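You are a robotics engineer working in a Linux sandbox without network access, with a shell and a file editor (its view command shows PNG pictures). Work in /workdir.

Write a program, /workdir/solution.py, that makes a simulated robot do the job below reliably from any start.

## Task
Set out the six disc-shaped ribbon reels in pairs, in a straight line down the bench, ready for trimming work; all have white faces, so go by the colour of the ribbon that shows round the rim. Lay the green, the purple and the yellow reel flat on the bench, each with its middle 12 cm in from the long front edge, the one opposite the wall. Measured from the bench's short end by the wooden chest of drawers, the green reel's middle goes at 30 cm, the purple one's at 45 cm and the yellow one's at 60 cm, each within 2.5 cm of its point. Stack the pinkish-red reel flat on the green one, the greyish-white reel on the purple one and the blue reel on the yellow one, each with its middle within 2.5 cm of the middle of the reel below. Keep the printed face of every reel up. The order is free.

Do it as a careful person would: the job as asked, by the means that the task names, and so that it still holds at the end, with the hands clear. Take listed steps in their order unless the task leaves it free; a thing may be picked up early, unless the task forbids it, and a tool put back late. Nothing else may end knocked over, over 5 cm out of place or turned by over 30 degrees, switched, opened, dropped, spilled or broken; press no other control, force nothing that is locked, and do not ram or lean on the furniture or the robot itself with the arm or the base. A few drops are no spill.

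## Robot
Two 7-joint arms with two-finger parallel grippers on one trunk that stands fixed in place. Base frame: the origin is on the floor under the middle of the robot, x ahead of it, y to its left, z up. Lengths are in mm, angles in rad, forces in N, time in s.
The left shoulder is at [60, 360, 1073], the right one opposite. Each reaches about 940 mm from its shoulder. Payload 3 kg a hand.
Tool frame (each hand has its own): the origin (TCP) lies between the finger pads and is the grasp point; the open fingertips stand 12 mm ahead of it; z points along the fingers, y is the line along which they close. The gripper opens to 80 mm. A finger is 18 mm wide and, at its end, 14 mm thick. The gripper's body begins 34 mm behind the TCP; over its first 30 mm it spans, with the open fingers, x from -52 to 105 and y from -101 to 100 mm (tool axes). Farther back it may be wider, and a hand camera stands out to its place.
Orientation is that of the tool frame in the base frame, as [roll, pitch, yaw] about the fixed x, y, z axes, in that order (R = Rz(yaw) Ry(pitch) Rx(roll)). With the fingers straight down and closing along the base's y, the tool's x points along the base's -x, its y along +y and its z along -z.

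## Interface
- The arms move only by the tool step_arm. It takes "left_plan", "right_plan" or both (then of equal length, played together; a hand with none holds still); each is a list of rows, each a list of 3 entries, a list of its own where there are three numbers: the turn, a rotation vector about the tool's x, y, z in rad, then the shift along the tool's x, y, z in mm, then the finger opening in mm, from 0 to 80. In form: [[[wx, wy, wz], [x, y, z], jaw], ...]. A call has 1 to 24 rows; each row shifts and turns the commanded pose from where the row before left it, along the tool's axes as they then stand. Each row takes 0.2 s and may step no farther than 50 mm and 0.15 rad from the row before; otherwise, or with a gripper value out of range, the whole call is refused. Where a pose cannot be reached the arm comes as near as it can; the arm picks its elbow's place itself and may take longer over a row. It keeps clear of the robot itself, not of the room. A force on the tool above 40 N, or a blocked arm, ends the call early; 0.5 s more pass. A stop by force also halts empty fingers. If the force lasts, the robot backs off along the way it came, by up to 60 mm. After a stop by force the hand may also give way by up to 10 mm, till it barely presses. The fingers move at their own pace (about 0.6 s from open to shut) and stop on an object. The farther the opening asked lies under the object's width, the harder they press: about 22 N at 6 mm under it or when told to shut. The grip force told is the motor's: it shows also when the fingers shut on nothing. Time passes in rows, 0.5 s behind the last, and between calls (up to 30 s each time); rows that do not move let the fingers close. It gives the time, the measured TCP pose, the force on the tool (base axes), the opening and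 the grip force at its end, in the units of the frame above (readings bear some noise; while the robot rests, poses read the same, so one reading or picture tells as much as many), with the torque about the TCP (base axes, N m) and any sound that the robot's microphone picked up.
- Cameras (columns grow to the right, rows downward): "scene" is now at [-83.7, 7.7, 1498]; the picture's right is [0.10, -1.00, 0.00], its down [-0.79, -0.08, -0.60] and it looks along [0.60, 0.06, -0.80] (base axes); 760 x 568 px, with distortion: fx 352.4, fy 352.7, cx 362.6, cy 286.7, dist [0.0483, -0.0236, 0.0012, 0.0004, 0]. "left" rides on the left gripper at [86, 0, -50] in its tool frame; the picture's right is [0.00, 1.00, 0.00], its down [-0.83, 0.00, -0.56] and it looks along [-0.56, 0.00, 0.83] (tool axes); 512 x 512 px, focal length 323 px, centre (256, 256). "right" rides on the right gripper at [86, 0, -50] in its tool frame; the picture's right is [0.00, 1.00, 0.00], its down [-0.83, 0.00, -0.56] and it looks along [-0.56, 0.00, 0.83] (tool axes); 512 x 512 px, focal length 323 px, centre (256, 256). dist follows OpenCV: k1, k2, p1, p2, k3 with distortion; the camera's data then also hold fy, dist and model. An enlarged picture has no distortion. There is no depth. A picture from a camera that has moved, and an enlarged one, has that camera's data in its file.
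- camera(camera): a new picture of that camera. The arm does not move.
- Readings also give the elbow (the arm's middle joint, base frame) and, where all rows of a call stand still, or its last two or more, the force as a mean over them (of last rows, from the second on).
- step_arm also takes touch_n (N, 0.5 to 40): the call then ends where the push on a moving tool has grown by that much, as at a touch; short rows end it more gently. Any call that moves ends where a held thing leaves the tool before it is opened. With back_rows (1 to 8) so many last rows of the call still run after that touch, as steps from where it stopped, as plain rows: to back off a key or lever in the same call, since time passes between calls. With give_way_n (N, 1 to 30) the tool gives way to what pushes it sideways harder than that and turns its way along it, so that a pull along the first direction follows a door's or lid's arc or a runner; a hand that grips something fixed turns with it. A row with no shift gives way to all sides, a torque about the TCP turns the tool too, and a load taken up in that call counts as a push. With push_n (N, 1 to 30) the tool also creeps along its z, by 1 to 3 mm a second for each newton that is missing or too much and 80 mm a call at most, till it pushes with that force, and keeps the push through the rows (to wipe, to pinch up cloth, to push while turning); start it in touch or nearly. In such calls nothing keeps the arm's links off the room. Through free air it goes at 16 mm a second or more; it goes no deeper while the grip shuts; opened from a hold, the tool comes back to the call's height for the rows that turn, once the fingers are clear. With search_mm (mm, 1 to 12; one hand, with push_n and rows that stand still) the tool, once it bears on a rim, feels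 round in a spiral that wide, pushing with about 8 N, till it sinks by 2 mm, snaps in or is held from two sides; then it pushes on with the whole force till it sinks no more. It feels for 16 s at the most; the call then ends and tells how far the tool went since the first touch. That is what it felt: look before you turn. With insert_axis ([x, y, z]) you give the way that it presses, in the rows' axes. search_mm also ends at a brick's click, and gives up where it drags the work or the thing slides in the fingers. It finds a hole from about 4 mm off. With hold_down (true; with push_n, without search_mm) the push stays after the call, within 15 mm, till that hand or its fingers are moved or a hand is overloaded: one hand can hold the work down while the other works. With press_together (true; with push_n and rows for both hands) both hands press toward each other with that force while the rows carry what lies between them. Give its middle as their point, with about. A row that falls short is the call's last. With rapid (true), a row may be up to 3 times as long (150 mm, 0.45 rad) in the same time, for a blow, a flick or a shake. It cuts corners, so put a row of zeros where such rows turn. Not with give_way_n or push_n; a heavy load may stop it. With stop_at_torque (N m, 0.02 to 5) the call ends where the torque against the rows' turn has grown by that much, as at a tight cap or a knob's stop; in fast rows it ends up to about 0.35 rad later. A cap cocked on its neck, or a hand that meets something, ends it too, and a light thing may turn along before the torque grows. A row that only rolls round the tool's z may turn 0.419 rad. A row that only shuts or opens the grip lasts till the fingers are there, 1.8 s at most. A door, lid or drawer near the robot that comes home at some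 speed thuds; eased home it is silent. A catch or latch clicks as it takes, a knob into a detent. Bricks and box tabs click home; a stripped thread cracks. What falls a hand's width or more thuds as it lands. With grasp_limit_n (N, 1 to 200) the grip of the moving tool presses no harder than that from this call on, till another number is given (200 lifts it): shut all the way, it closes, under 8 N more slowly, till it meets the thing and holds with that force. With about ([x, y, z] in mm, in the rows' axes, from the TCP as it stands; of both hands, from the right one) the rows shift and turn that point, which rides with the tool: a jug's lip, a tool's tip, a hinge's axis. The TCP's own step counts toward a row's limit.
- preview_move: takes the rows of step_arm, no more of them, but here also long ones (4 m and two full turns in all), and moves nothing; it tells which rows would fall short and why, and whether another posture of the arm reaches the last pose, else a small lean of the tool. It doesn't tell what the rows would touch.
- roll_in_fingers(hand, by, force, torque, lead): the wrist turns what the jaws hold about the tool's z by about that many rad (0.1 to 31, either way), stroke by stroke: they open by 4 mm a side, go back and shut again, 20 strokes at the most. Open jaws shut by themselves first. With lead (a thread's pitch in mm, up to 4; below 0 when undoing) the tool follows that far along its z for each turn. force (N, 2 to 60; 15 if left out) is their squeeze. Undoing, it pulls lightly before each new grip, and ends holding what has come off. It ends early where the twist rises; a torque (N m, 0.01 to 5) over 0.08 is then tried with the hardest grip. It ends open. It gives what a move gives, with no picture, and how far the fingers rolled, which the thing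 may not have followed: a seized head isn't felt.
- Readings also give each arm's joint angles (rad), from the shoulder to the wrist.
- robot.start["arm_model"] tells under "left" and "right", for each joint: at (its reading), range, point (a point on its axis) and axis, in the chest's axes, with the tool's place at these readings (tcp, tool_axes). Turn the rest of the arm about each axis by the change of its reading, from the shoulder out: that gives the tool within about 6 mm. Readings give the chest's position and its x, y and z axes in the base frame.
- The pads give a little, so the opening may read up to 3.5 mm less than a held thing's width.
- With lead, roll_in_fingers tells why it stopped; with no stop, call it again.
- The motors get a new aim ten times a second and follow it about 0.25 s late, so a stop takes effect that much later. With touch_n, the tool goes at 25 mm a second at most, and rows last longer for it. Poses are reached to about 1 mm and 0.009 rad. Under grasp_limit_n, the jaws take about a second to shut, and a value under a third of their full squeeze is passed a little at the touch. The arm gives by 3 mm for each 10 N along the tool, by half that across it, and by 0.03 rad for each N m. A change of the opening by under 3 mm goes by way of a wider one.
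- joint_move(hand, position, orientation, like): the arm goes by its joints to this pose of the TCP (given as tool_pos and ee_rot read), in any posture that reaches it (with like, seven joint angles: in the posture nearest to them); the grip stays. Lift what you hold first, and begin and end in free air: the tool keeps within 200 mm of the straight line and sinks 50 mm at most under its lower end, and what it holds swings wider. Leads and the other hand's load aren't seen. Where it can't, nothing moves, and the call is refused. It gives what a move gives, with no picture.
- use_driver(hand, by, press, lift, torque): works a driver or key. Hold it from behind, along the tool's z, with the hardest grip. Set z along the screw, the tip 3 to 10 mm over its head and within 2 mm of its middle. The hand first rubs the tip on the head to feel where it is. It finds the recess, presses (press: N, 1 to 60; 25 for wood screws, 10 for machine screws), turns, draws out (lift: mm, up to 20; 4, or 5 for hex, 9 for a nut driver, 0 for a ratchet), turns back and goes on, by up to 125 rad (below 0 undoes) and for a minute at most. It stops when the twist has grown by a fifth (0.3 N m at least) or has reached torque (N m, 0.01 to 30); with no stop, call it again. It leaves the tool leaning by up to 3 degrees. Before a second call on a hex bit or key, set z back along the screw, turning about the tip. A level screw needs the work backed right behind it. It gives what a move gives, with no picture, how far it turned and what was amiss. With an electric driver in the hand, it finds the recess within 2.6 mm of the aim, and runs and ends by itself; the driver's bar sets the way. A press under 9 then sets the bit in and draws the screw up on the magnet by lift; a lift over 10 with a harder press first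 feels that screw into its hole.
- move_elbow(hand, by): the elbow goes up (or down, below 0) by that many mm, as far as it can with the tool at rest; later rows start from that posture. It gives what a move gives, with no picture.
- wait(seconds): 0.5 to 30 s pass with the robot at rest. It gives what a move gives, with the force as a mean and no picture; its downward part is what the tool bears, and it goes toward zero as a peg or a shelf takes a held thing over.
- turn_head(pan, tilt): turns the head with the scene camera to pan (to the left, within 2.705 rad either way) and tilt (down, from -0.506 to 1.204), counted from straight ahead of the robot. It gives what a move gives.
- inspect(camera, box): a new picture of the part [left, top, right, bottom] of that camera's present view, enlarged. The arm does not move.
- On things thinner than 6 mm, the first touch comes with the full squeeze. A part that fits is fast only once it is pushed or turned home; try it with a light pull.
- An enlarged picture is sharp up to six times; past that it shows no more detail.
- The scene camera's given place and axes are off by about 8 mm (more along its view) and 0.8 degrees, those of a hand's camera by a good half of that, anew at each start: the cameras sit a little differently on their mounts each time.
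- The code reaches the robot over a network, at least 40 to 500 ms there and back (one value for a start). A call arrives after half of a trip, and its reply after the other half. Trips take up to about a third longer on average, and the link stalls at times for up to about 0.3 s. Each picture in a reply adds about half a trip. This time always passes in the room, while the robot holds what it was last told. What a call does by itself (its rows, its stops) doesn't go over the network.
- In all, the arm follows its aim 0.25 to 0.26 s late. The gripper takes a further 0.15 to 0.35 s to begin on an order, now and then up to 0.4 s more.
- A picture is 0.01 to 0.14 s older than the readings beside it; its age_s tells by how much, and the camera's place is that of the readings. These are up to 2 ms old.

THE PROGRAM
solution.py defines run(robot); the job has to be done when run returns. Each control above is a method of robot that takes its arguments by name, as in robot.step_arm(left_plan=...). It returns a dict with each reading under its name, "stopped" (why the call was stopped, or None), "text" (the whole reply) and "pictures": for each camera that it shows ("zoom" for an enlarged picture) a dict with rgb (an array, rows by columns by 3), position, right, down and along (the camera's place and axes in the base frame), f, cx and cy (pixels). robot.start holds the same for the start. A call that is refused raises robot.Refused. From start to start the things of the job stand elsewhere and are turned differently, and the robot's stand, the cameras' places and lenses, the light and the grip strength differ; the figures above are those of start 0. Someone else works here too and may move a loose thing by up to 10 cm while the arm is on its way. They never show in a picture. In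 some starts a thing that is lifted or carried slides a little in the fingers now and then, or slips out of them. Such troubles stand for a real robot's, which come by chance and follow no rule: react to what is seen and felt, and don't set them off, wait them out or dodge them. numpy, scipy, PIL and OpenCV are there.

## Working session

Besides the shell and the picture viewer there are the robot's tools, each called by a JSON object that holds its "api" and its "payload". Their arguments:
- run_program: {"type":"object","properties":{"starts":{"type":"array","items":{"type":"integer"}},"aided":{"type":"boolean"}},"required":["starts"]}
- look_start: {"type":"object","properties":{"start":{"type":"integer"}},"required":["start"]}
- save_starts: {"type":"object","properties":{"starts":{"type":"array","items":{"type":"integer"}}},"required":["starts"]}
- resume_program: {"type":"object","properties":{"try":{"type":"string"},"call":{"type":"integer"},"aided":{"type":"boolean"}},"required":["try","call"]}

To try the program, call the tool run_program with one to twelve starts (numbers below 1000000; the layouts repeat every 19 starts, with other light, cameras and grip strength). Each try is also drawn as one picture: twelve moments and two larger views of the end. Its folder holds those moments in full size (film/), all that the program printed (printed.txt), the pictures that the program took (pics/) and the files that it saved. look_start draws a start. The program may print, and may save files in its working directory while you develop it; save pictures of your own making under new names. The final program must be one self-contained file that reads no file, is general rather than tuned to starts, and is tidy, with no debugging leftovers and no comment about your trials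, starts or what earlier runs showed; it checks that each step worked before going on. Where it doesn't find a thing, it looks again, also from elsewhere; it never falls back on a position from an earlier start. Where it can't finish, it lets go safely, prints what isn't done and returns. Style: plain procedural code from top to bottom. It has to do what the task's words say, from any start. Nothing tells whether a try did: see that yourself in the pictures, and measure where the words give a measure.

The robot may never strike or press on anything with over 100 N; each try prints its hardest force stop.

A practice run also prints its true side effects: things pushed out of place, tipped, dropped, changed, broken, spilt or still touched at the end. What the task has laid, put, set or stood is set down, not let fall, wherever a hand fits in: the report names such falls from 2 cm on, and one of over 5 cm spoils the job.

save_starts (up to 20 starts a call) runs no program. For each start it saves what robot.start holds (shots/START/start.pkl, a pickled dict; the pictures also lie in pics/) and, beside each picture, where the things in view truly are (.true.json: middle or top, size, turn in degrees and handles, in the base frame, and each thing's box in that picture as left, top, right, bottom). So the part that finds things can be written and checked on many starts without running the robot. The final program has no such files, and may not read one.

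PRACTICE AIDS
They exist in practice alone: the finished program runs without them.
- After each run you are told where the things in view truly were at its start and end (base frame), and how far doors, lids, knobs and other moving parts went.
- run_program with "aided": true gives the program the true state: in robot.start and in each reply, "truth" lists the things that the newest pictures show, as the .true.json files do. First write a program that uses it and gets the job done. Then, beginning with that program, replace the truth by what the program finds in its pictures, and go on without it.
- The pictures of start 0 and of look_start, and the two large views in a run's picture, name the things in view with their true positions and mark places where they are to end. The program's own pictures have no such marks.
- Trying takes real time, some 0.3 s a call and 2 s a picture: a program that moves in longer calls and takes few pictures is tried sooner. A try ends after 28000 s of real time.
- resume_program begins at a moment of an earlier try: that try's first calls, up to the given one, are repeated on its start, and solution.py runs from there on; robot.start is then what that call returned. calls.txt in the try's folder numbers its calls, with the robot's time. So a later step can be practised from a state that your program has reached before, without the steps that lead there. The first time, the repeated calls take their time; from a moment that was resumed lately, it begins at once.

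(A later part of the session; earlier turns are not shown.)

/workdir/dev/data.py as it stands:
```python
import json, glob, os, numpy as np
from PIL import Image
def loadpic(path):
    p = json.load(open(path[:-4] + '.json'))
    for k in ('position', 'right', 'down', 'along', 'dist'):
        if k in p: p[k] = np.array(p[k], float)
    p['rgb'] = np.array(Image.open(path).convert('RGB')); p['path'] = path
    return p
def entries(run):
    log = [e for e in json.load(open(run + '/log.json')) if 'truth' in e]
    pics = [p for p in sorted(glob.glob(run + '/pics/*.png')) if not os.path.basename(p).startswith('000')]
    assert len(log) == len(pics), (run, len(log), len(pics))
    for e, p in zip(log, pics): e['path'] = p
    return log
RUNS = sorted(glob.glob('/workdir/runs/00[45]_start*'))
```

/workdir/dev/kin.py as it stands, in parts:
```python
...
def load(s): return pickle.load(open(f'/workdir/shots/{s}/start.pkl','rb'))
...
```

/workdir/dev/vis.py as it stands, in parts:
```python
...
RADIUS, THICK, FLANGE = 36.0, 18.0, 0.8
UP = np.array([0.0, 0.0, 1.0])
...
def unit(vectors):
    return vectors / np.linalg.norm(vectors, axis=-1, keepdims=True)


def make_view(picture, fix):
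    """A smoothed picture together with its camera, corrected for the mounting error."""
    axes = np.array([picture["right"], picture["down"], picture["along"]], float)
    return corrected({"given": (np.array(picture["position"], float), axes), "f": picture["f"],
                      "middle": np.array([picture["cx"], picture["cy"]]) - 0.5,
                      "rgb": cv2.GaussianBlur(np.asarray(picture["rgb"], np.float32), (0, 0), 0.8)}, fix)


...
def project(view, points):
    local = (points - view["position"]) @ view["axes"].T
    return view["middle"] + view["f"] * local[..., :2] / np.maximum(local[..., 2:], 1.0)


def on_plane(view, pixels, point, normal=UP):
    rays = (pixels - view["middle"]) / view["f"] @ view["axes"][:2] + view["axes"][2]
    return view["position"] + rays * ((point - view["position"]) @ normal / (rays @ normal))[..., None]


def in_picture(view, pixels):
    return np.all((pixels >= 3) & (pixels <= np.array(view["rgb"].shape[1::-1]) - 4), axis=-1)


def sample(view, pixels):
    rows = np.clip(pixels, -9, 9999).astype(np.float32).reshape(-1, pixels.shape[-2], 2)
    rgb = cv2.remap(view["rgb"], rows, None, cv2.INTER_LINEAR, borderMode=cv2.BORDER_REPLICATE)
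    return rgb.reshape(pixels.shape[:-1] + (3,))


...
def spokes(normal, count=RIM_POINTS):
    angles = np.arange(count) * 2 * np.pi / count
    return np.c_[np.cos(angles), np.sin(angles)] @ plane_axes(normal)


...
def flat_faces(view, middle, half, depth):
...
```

```bash
cd /workdir/dev; cat >> vis.py <<'E'


def hidden(view, points, face):
    """Which points the reel with this face hides from the camera."""
    pixels, covered = project(view, points), np.zeros(len(points), bool)
    for depth in (0, THICK / 2, THICK - 1):
        centre = face["centre"] - depth * face["normal"]
        within = np.linalg.norm(on_plane(view, pixels, centre, face["normal"]) - centre, axis=1) < RADIUS + 1.5
        covered |= within & ((points - centre) @ face["normal"] < 0)
    return covered


def ribbon_tone(face, others, layer=0):
    """Log colour of the ribbon against the white face; layer 1 is the reel beneath."""
    view, centre, normal = face["view"], face["centre"], face["normal"]
    outward = spokes(normal)
    outward = outward[outward @ unit(np.cross(normal, np.cross(view["position"] - centre, normal))) > 0.55]
    points = np.concatenate([centre + 31 * outward - (depth + layer * (THICK + 0.7)) * normal for depth in (9, 11, 13)])
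    pixels = project(view, points)
    seen = in_picture(view, pixels)
    seen &= np.linalg.norm(on_plane(view, pixels, centre, normal) - centre, axis=1) > RADIUS + 2.5
    for other in others:
        seen &= ~hidden(view, points, other)
    if seen.sum() < 10:
        return None
    white = np.median(sample(view, project(view, centre + 20 * spokes(normal))), axis=0)
    return np.log((np.median(sample(view, pixels[seen]), axis=0) + 10) / (white + 10))
E
cat > t3.py <<'E'
from data import *; from vis import *
import time, sys, pickle
from multiprocessing import Pool
cv2.setNumThreads(1)
CAL=pickle.load(open('/tmp/cal.pkl','rb'))
def one(r):
    out=[];cal=CAL[r]
    for e in entries(r):
        if e['tag']=='scene' or e['tag'].startswith('cal'): continue
        cam='scene' if e['tag']=='zoom' else e['tag'].split('_')[1]
        v=make_view(loadpic(e['path']),cal[cam])
        T=[(np.array(t['centre'])+9*UP,t['tilt']) for t in e['truth'] if 'tilt' in t]
        if cam=='scene': F=flat_faces(v,on_plane(v,np.array([380.,284]),807*UP),(280,380),20)
        else: F=flat_faces(v,on_plane(v,np.array([256.,300]),807*UP),(110,110),14)
        vis=[t for t in T if in_picture(v,project(v,t[0]+36*spokes(UP))).all() and not any(0<np.linalg.norm((t[0]-o[0])[:2])<72 and o[0][2]>t[0][2] for o in T)]
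        if cam!='scene': vis=[t for t in vis if abs(project(v,t[0])[0]-256)<60 and project(v,t[0])[1]>150][:1] 
        for f in F:
            t=min(T,key=lambda t:np.linalg.norm(t[0]-f['centre']))
            out.append(dict(run=r,tag=e['tag'],path=e['path'],c=f['centre'],t=t[0],tilt=t[1],sup=f['support'],s=f['score'],tone=ribbon_tone(f,[o for o in F if o is not f]),under=ribbon_tone(f,[o for o in F if o is not f],1)))
        for t in vis:
            if not any(np.linalg.norm(t[0]-f['centre'])<15 for f in F) and t[1]==0: print('MISS',e['tag'],e['path'][14:],t)
    return out
if __name__=='__main__':
    pickle.dump(sum(Pool(2).map(one,RUNS,1),[]),open('/tmp/t3.pkl','wb'))
E
cat > a3.py <<'E'
import pickle, numpy as np
from data import *
np.set_printoptions(suppress=True,linewidth=200)
out=pickle.load(open('/tmp/t3.pkl','rb'))
for kind in ('zoom','look','near'):
    O=[o for o in out if o['tag'].startswith(kind)]
    E=np.array([o['c']-o['t'] for o in O]); print(kind,len(O),'mean',E.mean(0).round(2),'std',E.std(0).round(2),'sup',np.percentile([o['sup'] for o in O],[0,1,5,50]).round(2),'s',np.percentile([o['s'] for o in O],[0,1,5,50]).round(2))
    for o in sorted(O,key=lambda o:-np.linalg.norm(o['c']-o['t']))[:6]: print('   ',o['path'][14:],o['t'],o['tilt'],(o['c']-o['t']).round(1),round(o['sup'],2))
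for r in RUNS:
    E=np.array([o['c']-o['t'] for o in out if o['tag']=='zoom' and o['run']==r]); print(r[-8:],E.mean(0).round(1),E.std(0).round(1),np.abs(E).max(0).round(1))
E
export OMP_NUM_THREADS=1 OPENBLAS_NUM_THREADS=1; time python3 t3.py; python3 a3.py
```

```text
MISS zoom 005_start8/pics/125_zoom.png (array([709., -50., 798.]), 0)
MISS zoom 005_start8/pics/126_zoom.png (array([709., -50., 798.]), 0)
MISS zoom 005_start8/pics/143_zoom.png (array([709., -50., 798.]), 0)
MISS zoom 005_start8/pics/144_zoom.png (array([709., -50., 798.]), 0)
MISS zoom 005_start8/pics/159_zoom.png (array([709., -50., 798.]), 0)
MISS zoom 005_start8/pics/160_zoom.png (array([709., -50., 798.]), 0)
MISS zoom 005_start8/pics/177_zoom.png (array([709., -50., 798.]), 0)
MISS zoom 005_start8/pics/178_zoom.png (array([709., -50., 798.]), 0)
MISS look_left 005_start8/pics/197_left.png (array([709., -50., 798.]), 0)
MISS near_left 005_start8/pics/199_left.png (array([709., -50., 798.]), 0)
MISS zoom 004_start2/pics/045_zoom.png (array([670., 280., 798.]), 0)
MISS zoom 004_start2/pics/045_zoom.png (array([702., 407., 798.]), 0)
MISS zoom 004_start2/pics/045_zoom.png (array([810., 380., 798.]), 0)
MISS zoom 004_start2/pics/065_zoom.png (array([670., 280., 798.]), 0)
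MISS zoom 004_start2/pics/065_zoom.png (array([702., 407., 798.]), 0)
MISS zoom 004_start2/pics/065_zoom.png (array([810., 380., 798.]), 0)
MISS zoom 004_start2/pics/084_zoom.png (array([670., 280., 798.]), 0)
MISS zoom 004_start2/pics/084_zoom.png (array([702., 407., 798.]), 0)
MISS zoom 004_start2/pics/084_zoom.png (array([810., 380., 798.]), 0)
MISS zoom 004_start2/pics/102_zoom.png (array([670., 280., 798.]), 0)
MISS zoom 004_start2/pics/102_zoom.png (array([702., 407., 798.]), 0)
MISS zoom 004_start2/pics/102_zoom.png (array([810., 380., 798.]), 0)
MISS zoom 004_start2/pics/120_zoom.png (array([702., 407., 798.]), 0)
MISS zoom 004_start2/pics/120_zoom.png (array([810., 380., 798.]), 0)
MISS zoom 004_start2/pics/138_zoom.png (array([810., 380., 798.]), 0)
MISS zoom 004_start2/pics/155_zoom.png (array([810., 380., 798.]), 0)
MISS zoom 004_start2/pics/172_zoom.png (array([711., 151., 817.]), 0)
MISS zoom 004_start7/pics/087_zoom.png (array([ 760., -250.,  798.]), 0)
MISS zoom 004_start7/pics/108_zoom.png (array([ 760., -250.,  798.]), 0)
MISS zoom 004_start7/pics/127_zoom.png (array([ 760., -250.,  798.]), 0)
MISS zoom 004_start7/pics/147_zoom.png (array([ 760., -250.,  798.]), 0)
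MISS zoom 004_start7/pics/166_zoom.png (array([ 760., -250.,  798.]), 0)
MISS zoom 004_start7/pics/185_zoom.png (array([ 760., -250.,  798.]), 0)
zoom 423 mean [ 1.24  0.68 -0.53] std [9.37 3.04 1.6 ] sup [0.71 0.72 0.85 1.  ] s [0.34 0.52 0.66 0.84]
    005_start5/pics/165_zoom.png [711. -45. 798.] 0 [190.8  60.7  15.6] 0.71
    004_start1/pics/187_zoom.png [758. -50. 817.] 0 [ 5.3  0.5 -3.7] 1.0
    004_start1/pics/171_zoom.png [758. -50. 817.] 0 [ 5.3  0.5 -3.7] 1.0
    004_start1/pics/204_zoom.png [758. -50. 817.] 0 [ 5.3  0.5 -3.7] 1.0
    004_start1/pics/203_zoom.png [758. -50. 817.] 0 [ 5.1  0.6 -3.5] 0.93
    005_start8/pics/160_zoom.png [709. -50. 817.] 0 [ 4.4  0.2 -4.3] 1.0
look 93 mean [0.04 0.15 0.08] std [0.95 0.69 0.59] sup [0.81 0.84 0.91 0.99] s [0.42 0.48 0.56 0.73]
    005_start12/pics/107_left.png [774. 269. 798.] 0 [ 2.9 -0.3  0.2] 0.92
    005_start12/pics/088_left.png [741. 161. 798.] 0 [ 2.6 -0.6  0.5] 0.93
    004_start1/pics/107_left.png [860. 200. 798.] 0 [2.  0.9 0.2] 0.86
    005_start3/pics/127_left.png [749. 362. 798.] 0 [ 1.9  0.1 -0.1] 0.81
    004_start2/pics/088_right.png [803. -16. 798.] 0 [-1.   0.8  1.4] 0.89
    004_start2/pics/069_right.png [ 657. -135.  798.] 0 [-0.4  1.6  1. ] 0.99
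near 61 mean [-0.04 -0.1  -0.05] std [1.03 0.64 0.56] sup [0.75 0.81 0.89 0.99] s [0.4  0.43 0.5  0.79]
    005_start5/pics/115_left.png [789. 333. 798.] 0 [-2.8  0.6  1.3] 0.85
    005_start9/pics/112_left.png [785. 346. 798.] 0 [-2.9 -0.6  0.2] 0.85
    005_start16/pics/170_right.png [ 762. -149.  817.] 0 [-2.1  0.2  0.1] 0.97
    005_start12/pics/181_left.png [ 660. -100.  817.] 0 [ 1.9 -0.9  0.2] 1.0
    005_start3/pics/184_right.png [ 657. -150.  817.] 0 [ 0.6 -1.7 -0.9] 0.97
    005_start16/pics/115_left.png [860. 380. 798.] 0 [ 1.7 -0.9 -0.2] 0.89
4_start1 [ 1.9  1.2 -0.7] [1.7 0.5 1.4] [5.3 2.4 3.7]
4_start2 [ 1.3  1.1 -1.1] [1.3 0.4 1.2] [4.3 1.8 4. ]
4_start7 [ 0.3  1.4 -0.1] [1.3 0.3 1.1] [3.  2.1 2.7]
_start12 [ 1.6 -0.2 -0.1] [1.  0.5 0.9] [4.4 1.4 2.6]
_start16 [ 0.3  0.3 -0.9] [1.8 0.6 1.4] [3.7 1.7 3.8]
5_start3 [ 1.2 -0.6 -0.3] [1.  0.9 1.1] [3.4 1.7 2.3]
5_start5 [4.2 2.1 0.3] [27.3  8.6  2.7] [190.8  60.7  15.6]
5_start8 [ 0.7  0.9 -1.3] [1.8 0.5 1.6] [4.4 2.2 4.3]
5_start9 [-0.3 -0.1 -0.6] [1.5 0.6 1.4] [4.5 1.1 3.7]
real	0m59.855s
user	1m33.978s
sys	0m17.020s
```

```bash
cd /workdir/dev; cat > a4.py <<'E'
import pickle, numpy as np, collections
from data import *
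np.set_printoptions(suppress=True,linewidth=200)
out=pickle.load(open('/tmp/t3.pkl','rb'))
def feat(t): return np.array([t[0]-t[1], t[2]-(t[0]+t[1])/2, t.mean()])
def cls(f):
    ref={'green':(-.7,-.1),'red':(1.1,-.3),'purple':(.35,.45),'grey':(0,0),'yellow':(.2,-1.2),'blue':(-.7,.6)}
    return min(ref,key=lambda k:np.linalg.norm(f[:2]-ref[k]))
for kind in ('zoom','look','near'):
    for key in ('tone','under'):
        by=collections.defaultdict(list); none=0
        for o in out:
            if o['tag'].startswith(kind) and o['sup']>.75:
                if o[key] is None: none+=1; continue
                f=feat(o[key])
                by[(cls(f) if key=='tone' or o['t'][2]>810 else 'bench')].append(f)
        print(kind,key,'none',none)
        for k,F in by.items():
            F=np.array(F); print('   ',k,len(F),np.median(F,0).round(2),F.min(0).round(2),F.max(0).round(2))
E
python3 a4.py
```

```text
zoom tone none 0
    green 28 [-0.44 -0.15 -1.48] [-0.49 -0.25 -1.59] [-0.34 -0.13 -1.41]
    red 93 [ 0.93 -0.24 -0.95] [ 0.83 -0.3  -1.31] [ 0.97 -0.2  -0.88]
    grey 101 [ 0.02 -0.07 -0.77] [-0.26 -0.12 -1.49] [ 0.19  0.41 -0.19]
    yellow 72 [ 0.21 -1.07 -1.15] [ 0.19 -1.15 -1.26] [ 0.23 -0.95 -1.03]
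    purple 50 [ 0.24  0.31 -1.52] [ 0.19  0.22 -1.58] [ 0.27  0.37 -1.34]
    blue 66 [-0.33  0.49 -1.27] [-0.41  0.4  -1.31] [-0.26  0.56 -1.08]
zoom under none 0
    bench 300 [ 0.01 -0.08 -0.17] [-0.01 -0.13 -0.29] [ 0.04 -0.05 -0.04]
    green 41 [-0.42 -0.14 -1.48] [-0.46 -0.22 -1.51] [-0.37 -0.08 -1.37]
    purple 36 [ 0.22  0.27 -1.47] [ 0.18  0.21 -1.59] [ 0.26  0.35 -1.33]
    grey 26 [ 0.01 -0.08 -1.18] [-0.2  -0.17 -1.5 ] [ 0.18  0.21 -0.1 ]
    yellow 7 [ 0.19 -0.97 -1.23] [ 0.19 -1.01 -1.31] [ 0.2  -0.85 -1.01]
look tone none 69
    purple 2 [ 0.29  0.45 -1.16] [ 0.28  0.44 -1.23] [ 0.29  0.46 -1.08]
    yellow 8 [ 0.2  -1.09 -1.11] [ 0.18 -1.19 -1.15] [ 0.26 -0.99 -0.64]
    grey 2 [-0.01 -0.   -0.26] [-0.02 -0.02 -0.57] [-0.    0.01  0.05]
    blue 10 [-0.38  0.56 -1.22] [-0.48  0.43 -1.3 ] [-0.25  0.69 -0.74]
    red 2 [ 0.9 -0.2 -1. ] [ 0.86 -0.26 -1.5 ] [ 0.94 -0.13 -0.51]
look under none 12
    bench 63 [ 0.   -0.03 -0.15] [-0.02 -0.14 -0.75] [0.06 0.03 0.18]
    grey 18 [ 0.01 -0.03 -0.02] [-0.02 -0.1  -0.41] [0.07 0.07 0.26]
near tone none 29
    green 4 [-0.43 -0.13 -1.23] [-0.44 -0.16 -1.37] [-0.38 -0.12 -1.11]
    red 4 [ 0.94 -0.18 -0.73] [ 0.9  -0.19 -0.88] [ 0.97 -0.13 -0.41]
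    purple 2 [ 0.25  0.46 -0.8 ] [ 0.24  0.46 -0.83] [ 0.26  0.47 -0.78]
    grey 8 [-0.02  0.02  0.2 ] [-0.03  0.   -0.19] [-0.    0.04  0.32]
    blue 10 [-0.42  0.65 -0.69] [-0.48  0.42 -1.25] [-0.31  0.7  -0.43]
    yellow 3 [ 0.18 -1.06 -0.59] [ 0.18 -1.12 -1.04] [ 0.19 -1.05 -0.57]
near under none 4
    bench 38 [-0.   -0.04 -0.09] [-0.02 -0.1  -0.33] [0.04 0.01 0.37]
    grey 17 [ 0.01 -0.03 -0.05] [-0.02 -0.31 -0.37] [0.08 0.19 0.36]
    purple 1 [ 0.21  0.41 -0.58] [ 0.21  0.41 -0.58] [ 0.21  0.41 -0.58]
```

{"api": "save_starts", "payload": {"starts": [19,20,21,22,23,24,25,26,27,28,29,30,31,32,33,34,35,36,37,38]}}

```text
shots/19: start.pkl, pics/000_scene.true.json, pics/000_right.true.json, pics/000_left.true.json
shots/20: start.pkl, pics/000_scene.true.json, pics/000_right.true.json, pics/000_left.true.json
shots/21: start.pkl, pics/000_scene.true.json, pics/000_right.true.json, pics/000_left.true.json
shots/22: start.pkl, pics/000_scene.true.json, pics/000_right.true.json, pics/000_left.true.json
shots/23: start.pkl, pics/000_scene.true.json, pics/000_right.true.json, pics/000_left.true.json
shots/24: start.pkl, pics/000_scene.true.json, pics/000_right.true.json, pics/000_left.true.json
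shots/25: start.pkl, pics/000_scene.true.json, pics/000_right.true.json, pics/000_left.true.json
shots/26: start.pkl, pics/000_scene.true.json, pics/000_right.true.json, pics/000_left.true.json
shots/27: start.pkl, pics/000_scene.true.json, pics/000_right.true.json, pics/000_left.true.json
shots/28: start.pkl, pics/000_scene.true.json, pics/000_right.true.json, pics/000_left.true.json
shots/29: start.pkl, pics/000_scene.true.json, pics/000_right.true.json, pics/000_left.true.json
shots/30: start.pkl, pics/000_scene.true.json, pics/000_right.true.json, pics/000_left.true.json
shots/31: start.pkl, pics/000_scene.true.json, pics/000_right.true.json, pics/000_left.true.json
shots/32: start.pkl, pics/000_scene.true.json, pics/000_right.true.json, pics/000_left.true.json
shots/33: start.pkl, pics/000_scene.true.json, pics/000_right.true.json, pics/000_left.true.json
shots/34: start.pkl, pics/000_scene.true.json, pics/000_right.true.json, pics/000_left.true.json
shots/35: start.pkl, pics/000_scene.true.json, pics/000_right.true.json, pics/000_left.true.json
shots/36: start.pkl, pics/000_scene.true.json, pics/000_right.true.json, pics/000_left.true.json
shots/37: start.pkl, pics/000_scene.true.json, pics/000_right.true.json, pics/000_left.true.json
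shots/38: start.pkl, pics/000_scene.true.json, pics/000_right.true.json, pics/000_left.true.json
```

{"api": "save_starts", "payload": {"starts": [39,40,41,42,43,44,45,46,47,48,49,50,51,52,53,54,55,56,57,58]}}

```text
shots/39: start.pkl, pics/000_scene.true.json, pics/000_right.true.json, pics/000_left.true.json
shots/40: start.pkl, pics/000_scene.true.json, pics/000_right.true.json, pics/000_left.true.json
shots/41: start.pkl, pics/000_scene.true.json, pics/000_right.true.json, pics/000_left.true.json
shots/42: start.pkl, pics/000_scene.true.json, pics/000_right.true.json, pics/000_left.true.json
shots/43: start.pkl, pics/000_scene.true.json, pics/000_right.true.json, pics/000_left.true.json
shots/44: start.pkl, pics/000_scene.true.json, pics/000_right.true.json, pics/000_left.true.json
shots/45: start.pkl, pics/000_scene.true.json, pics/000_right.true.json, pics/000_left.true.json
shots/46: start.pkl, pics/000_scene.true.json, pics/000_right.true.json, pics/000_left.true.json
shots/47: start.pkl, pics/000_scene.true.json, pics/000_right.true.json, pics/000_left.true.json
shots/48: start.pkl, pics/000_scene.true.json, pics/000_right.true.json, pics/000_left.true.json
shots/49: start.pkl, pics/000_scene.true.json, pics/000_right.true.json, pics/000_left.true.json
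shots/50: start.pkl, pics/000_scene.true.json, pics/000_right.true.json, pics/000_left.true.json
shots/51: start.pkl, pics/000_scene.true.json, pics/000_right.true.json, pics/000_left.true.json
shots/52: start.pkl, pics/000_scene.true.json, pics/000_right.true.json, pics/000_left.true.json
shots/53: start.pkl, pics/000_scene.true.json, pics/000_right.true.json, pics/000_left.true.json
shots/54: start.pkl, pics/000_scene.true.json, pics/000_right.true.json, pics/000_left.true.json
shots/55: start.pkl, pics/000_scene.true.json, pics/000_right.true.json, pics/000_left.true.json
shots/56: start.pkl, pics/000_scene.true.json, pics/000_right.true.json, pics/000_left.true.json
shots/57: start.pkl, pics/000_scene.true.json, pics/000_right.true.json, pics/000_left.true.json
shots/58: start.pkl, pics/000_scene.true.json, pics/000_right.true.json, pics/000_left.true.json
```

{"api": "save_starts", "payload": {"starts": [59,60,61,62,63,64,65,66,67,68,69,70,71,72,73,74,75,76,77,78]}}

```text
shots/59: start.pkl, pics/000_scene.true.json, pics/000_right.true.json, pics/000_left.true.json
shots/60: start.pkl, pics/000_scene.true.json, pics/000_right.true.json, pics/000_left.true.json
shots/61: start.pkl, pics/000_scene.true.json, pics/000_right.true.json, pics/000_left.true.json
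shots/62: start.pkl, pics/000_scene.true.json, pics/000_right.true.json, pics/000_left.true.json
shots/63: start.pkl, pics/000_scene.true.json, pics/000_right.true.json, pics/000_left.true.json
shots/64: start.pkl, pics/000_scene.true.json, pics/000_right.true.json, pics/000_left.true.json
shots/65: start.pkl, pics/000_scene.true.json, pics/000_right.true.json, pics/000_left.true.json
shots/66: start.pkl, pics/000_scene.true.json, pics/000_right.true.json, pics/000_left.true.json
shots/67: start.pkl, pics/000_scene.true.json, pics/000_right.true.json, pics/000_left.true.json
shots/68: start.pkl, pics/000_scene.true.json, pics/000_right.true.json, pics/000_left.true.json
shots/69: start.pkl, pics/000_scene.true.json, pics/000_right.true.json, pics/000_left.true.json
shots/70: start.pkl, pics/000_scene.true.json, pics/000_right.true.json, pics/000_left.true.json
shots/71: start.pkl, pics/000_scene.true.json, pics/000_right.true.json, pics/000_left.true.json
shots/72: start.pkl, pics/000_scene.true.json, pics/000_right.true.json, pics/000_left.true.json
shots/73: start.pkl, pics/000_scene.true.json, pics/000_right.true.json, pics/000_left.true.json
shots/74: start.pkl, pics/000_scene.true.json, pics/000_right.true.json, pics/000_left.true.json
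shots/75: start.pkl, pics/000_scene.true.json, pics/000_right.true.json, pics/000_left.true.json
shots/76: start.pkl, pics/000_scene.true.json, pics/000_right.true.json, pics/000_left.true.json
shots/77: start.pkl, pics/000_scene.true.json, pics/000_right.true.json, pics/000_left.true.json
shots/78: start.pkl, pics/000_scene.true.json, pics/000_right.true.json, pics/000_left.true.json
```

```bash
cd /workdir; ls; ls dev; cat dev/vis.py
```

```text
dev
pics
runs
shots
solution.py
start0
a1.py
a3.py
a4.py
collect.py
data.py
kin.py
lib0.py
t1.py
t2.py
t3.py
v1.py
vis.py
import cv2
import numpy as np
from scipy.optimize import least_squares, linear_sum_assignment
from scipy.spatial.transform import Rotation

RADIUS, THICK, FLANGE = 36.0, 18.0, 0.8
UP = np.array([0.0, 0.0, 1.0])
TONES = np.array([[0.33, 0.33, 0.33], [-0.6, -0.6, 1.2], [0.5, -0.5, 0.0]], np.float32)
RIM_POINTS = 72


def unit(vectors):
    return vectors / np.linalg.norm(vectors, axis=-1, keepdims=True)


def make_view(picture, fix):
    """A smoothed picture together with its camera, corrected for the mounting error."""
    axes = np.array([picture["right"], picture["down"], picture["along"]], float)
    return corrected({"given": (np.array(picture["position"], float), axes), "f": picture["f"],
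                      "middle": np.array([picture["cx"], picture["cy"]]) - 0.5,
                      "rgb": cv2.GaussianBlur(np.asarray(picture["rgb"], np.float32), (0, 0), 0.8)}, fix)


def corrected(view, fix):
    """fix: the camera's shift and turn in its own axes, and how far bright things bloom (px)."""
    position, axes = view["given"]
    return dict(view, position=position + fix[:3] @ axes, bloom=fix[6],
                axes=Rotation.from_rotvec(fix[3:6]).as_matrix().T @ axes)


def project(view, points):
    local = (points - view["position"]) @ view["axes"].T
    return view["middle"] + view["f"] * local[..., :2] / np.maximum(local[..., 2:], 1.0)


def on_plane(view, pixels, point, normal=UP):
    rays = (pixels - view["middle"]) / view["f"] @ view["axes"][:2] + view["axes"][2]
    return view["position"] + rays * ((point - view["position"]) @ normal / (rays @ normal))[..., None]


def in_picture(view, pixels):
    return np.all((pixels >= 3) & (pixels <= np.array(view["rgb"].shape[1::-1]) - 4), axis=-1)


def sample(view, pixels):
    rows = np.clip(pixels, -9, 9999).astype(np.float32).reshape(-1, pixels.shape[-2], 2)
    rgb = cv2.remap(view["rgb"], rows, None, cv2.INTER_LINEAR, borderMode=cv2.BORDER_REPLICATE)
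    return rgb.reshape(pixels.shape[:-1] + (3,))


def plane_axes(normal):
    first = unit(np.cross([0.0, 1.0, 0.0], normal))
    return np.array([first, np.cross(normal, first)])


def spokes(normal, count=RIM_POINTS):
    angles = np.arange(count) * 2 * np.pi / count
    return np.c_[np.cos(angles), np.sin(angles)] @ plane_axes(normal)


def ring_peaks(view, middle, normal, half, depth):
    """Places near a plane, within depth of it, where edges form a ring of a reel's size."""
    axes = plane_axes(normal)
    grid = middle + np.stack(np.mgrid[-half[0]:half[0], -half[1]:half[1]], -1) @ axes
    pixels = project(view, grid)
    tone = cv2.GaussianBlur(np.log(sample(view, pixels) + 10) @ TONES.T, (0, 0), 0.7)
    da, db = np.gradient(tone, axis=(0, 1))
    slope = da + 1j * db
    field = (slope ** 2).sum(-1) * in_picture(view, pixels) / ((np.abs(slope) ** 2).sum(-1) + 0.015 ** 2)
    size = [cv2.getOptimalDFTSize(n + 50) for n in field.shape]
    spectrum = np.fft.fft2(field, size)
    offset = np.add.outer(np.fft.fftfreq(size[0], 1 / size[0]), 1j * np.fft.fftfreq(size[1], 1 / size[1]))
    distance, turn = np.abs(offset), np.exp(-2j * np.angle(offset))
    spread = min(RADIUS * depth / abs((view["position"] - middle) @ normal), 9.0)
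    radii = np.linspace(RADIUS - spread, RADIUS + spread, int(2 * spread / 1.2) + 2)
    scores = []
    for radius in radii:
        ring = np.exp(-np.minimum((distance - radius) ** 2 / 1.5, 50))
        scores.append(np.fft.ifft2(spectrum * np.fft.fft2(turn * ring / ring.sum())).real)
    scores = np.array(scores)[:, :field.shape[0], :field.shape[1]]
    best = scores.max(0)
    peaks = []
    for i, j in np.argwhere((best > 0.3) & (best >= cv2.dilate(best, np.ones((9, 9))))):
        scale = RADIUS / radii[scores[:, i, j].argmax()]
        peaks.append((best[i, j], view["position"] + (grid[i, j] - view["position"]) * scale, normal))
    return sorted(peaks, key=lambda peak: -peak[0])


def outline(view, centre, normal, outward):
    """The face's outline in the picture; on the near side the flange's edge belongs to it."""
    near = outward @ (view["position"] - centre) > RADIUS
    return project(view, centre + RADIUS * outward - FLANGE * near[:, None] * normal)


def rim_pixels(view, centre, normal, reach):
    """Edge points within reach (px) of the expected outline, with their outward directions."""
    rim = outline(view, centre, normal, spokes(normal))
    ring = project(view, centre + RADIUS * spokes(normal))
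    along = unit(np.roll(ring, -1, 0) - np.roll(ring, 1, 0))
    across = along[:, ::-1] * [-1, 1]
    steps = np.arange(-reach - 1, reach + 1.01, 0.25)
    lines = rim[:, None] + steps[:, None] * across[:, None]
    rgb = np.mean([sample(view, lines + k * along[:, None]) for k in (-1, 0, 1)], axis=0)
    tone = rgb / (rgb.mean(1, keepdims=True) + 10) @ TONES.T
    slope = np.linalg.norm(tone[:, 4:] - tone[:, :-4], axis=2)
    before, here, after, steps = slope[:, :-2], slope[:, 1:-1], slope[:, 2:], steps[3:-3]
    rank = ((here >= before) & (here > after) & (here > 0.012)) * np.minimum(here, 0.06) * np.exp(-(steps / reach) ** 2)
    between = 0.125 * (before - after) / np.minimum(before - 2 * here + after, -1e-6)
    offset = (steps + between)[np.arange(len(rim)), rank.argmax(1)]
    good = (rank.max(1) > 0) & in_picture(view, rim)
    return (rim + offset[:, None] * across)[good], across[good]


def rim_errors(view, rim, centre, normal):
    pixels, across = rim
    outward = unit(on_plane(view, pixels, centre, normal) - centre)
    return ((pixels - outline(view, centre, normal, outward)) * across).sum(1) - view["bloom"]


def fit_face(view, centre, normal, tilted=False):
    """Fits a reel's face to the edges; support is the share of its outline that they bear out."""
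    def unpack(x):
        return x[:3], unit(np.r_[x[3:], 1.0]) if tilted else normal

    x = np.r_[centre, normal[:2] / normal[2]] if tilted else centre
    grain = max(0.7, 0.4 * view["f"] / np.linalg.norm(centre - view["position"]))
    for reach in (5, 3.5, 2.5) + (2.5,) * tilted:
        rim = rim_pixels(view, *unpack(x), reach * grain)
        if len(rim[0]) < RIM_POINTS / 3:
            return None
        x = least_squares(lambda x: rim_errors(view, rim, *unpack(x)), x, loss="cauchy",
                          f_scale=0.25 * reach * grain, x_scale="jac", max_nfev=8).x
    centre, normal = unpack(x)
    close = np.abs(rim_errors(view, rim, centre, normal)) < grain
    return {"centre": centre, "normal": normal, "support": close.sum() / RIM_POINTS,
            "rim": (rim[0][close], rim[1][close]), "view": view}


def flat_faces(view, middle, half, depth):
    faces = []
    for score, centre, normal in ring_peaks(view, middle, UP, half, depth)[:14]:
        if all(np.linalg.norm(on_plane(view, project(view, centre), f["centre"]) - f["centre"]) > 50 for f in faces):
            face = fit_face(view, centre, normal)
            if face and face["support"] > 0.7:
                face['score'] = score
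                faces.append(face)
    return faces


def adjust_camera(faces, owners, places, freedom):
    """Finds the camera's mounting error, and the places of the faces (on one level) that it saw."""
    priors = np.r_[8, 8, 14, 0.016, 0.016, 0.016, 0.4, np.full(1 + 2 * len(places), freedom)]

    def moved(x):
        return places + np.c_[x[8:].reshape(-1, 2), np.full(len(places), x[7])]

    def errors(x):
        return [rim_errors(corrected(face["view"], x[:7]), face["rim"], moved(x)[owner], UP)
                for face, owner in zip(faces, owners)]

    x = np.zeros(len(priors))
    for loss in ("soft_l1", "cauchy"):
        x = least_squares(lambda x: np.concatenate([0.4 * e for e in errors(x)] + [x / priors]), x,
                          loss=loss, f_scale=0.6, x_scale=priors, max_nfev=25).x
    return x[:7], moved(x), np.array([np.median(np.abs(e)) for e in errors(x)])


def hidden(view, points, face):
    """Which points the reel with this face hides from the camera."""
    pixels, covered = project(view, points), np.zeros(len(points), bool)
    for depth in (0, THICK / 2, THICK - 1):
        centre = face["centre"] - depth * face["normal"]
        within = np.linalg.norm(on_plane(view, pixels, centre, face["normal"]) - centre, axis=1) < RADIUS + 1.5
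        covered |= within & ((points - centre) @ face["normal"] < 0)
    return covered


def ribbon_tone(face, others, layer=0):
    """Log colour of the ribbon against the white face; layer 1 is the reel beneath."""
    view, centre, normal = face["view"], face["centre"], face["normal"]
    outward = spokes(normal)
    outward = outward[outward @ unit(np.cross(normal, np.cross(view["position"] - centre, normal))) > 0.55]
    points = np.concatenate([centre + 31 * outward - (depth + layer * (THICK + 0.7)) * normal for depth in (9, 11, 13)])
    pixels = project(view, points)
    seen = in_picture(view, pixels)
    seen &= np.linalg.norm(on_plane(view, pixels, centre, normal) - centre, axis=1) > RADIUS + 2.5
    for other in others:
        seen &= ~hidden(view, points, other)
    if seen.sum() < 10:
        return None
    white = np.median(sample(view, project(view, centre + 20 * spokes(normal))), axis=0)
    return np.log((np.median(sample(view, pixels[seen]), axis=0) + 10) / (white + 10))
```

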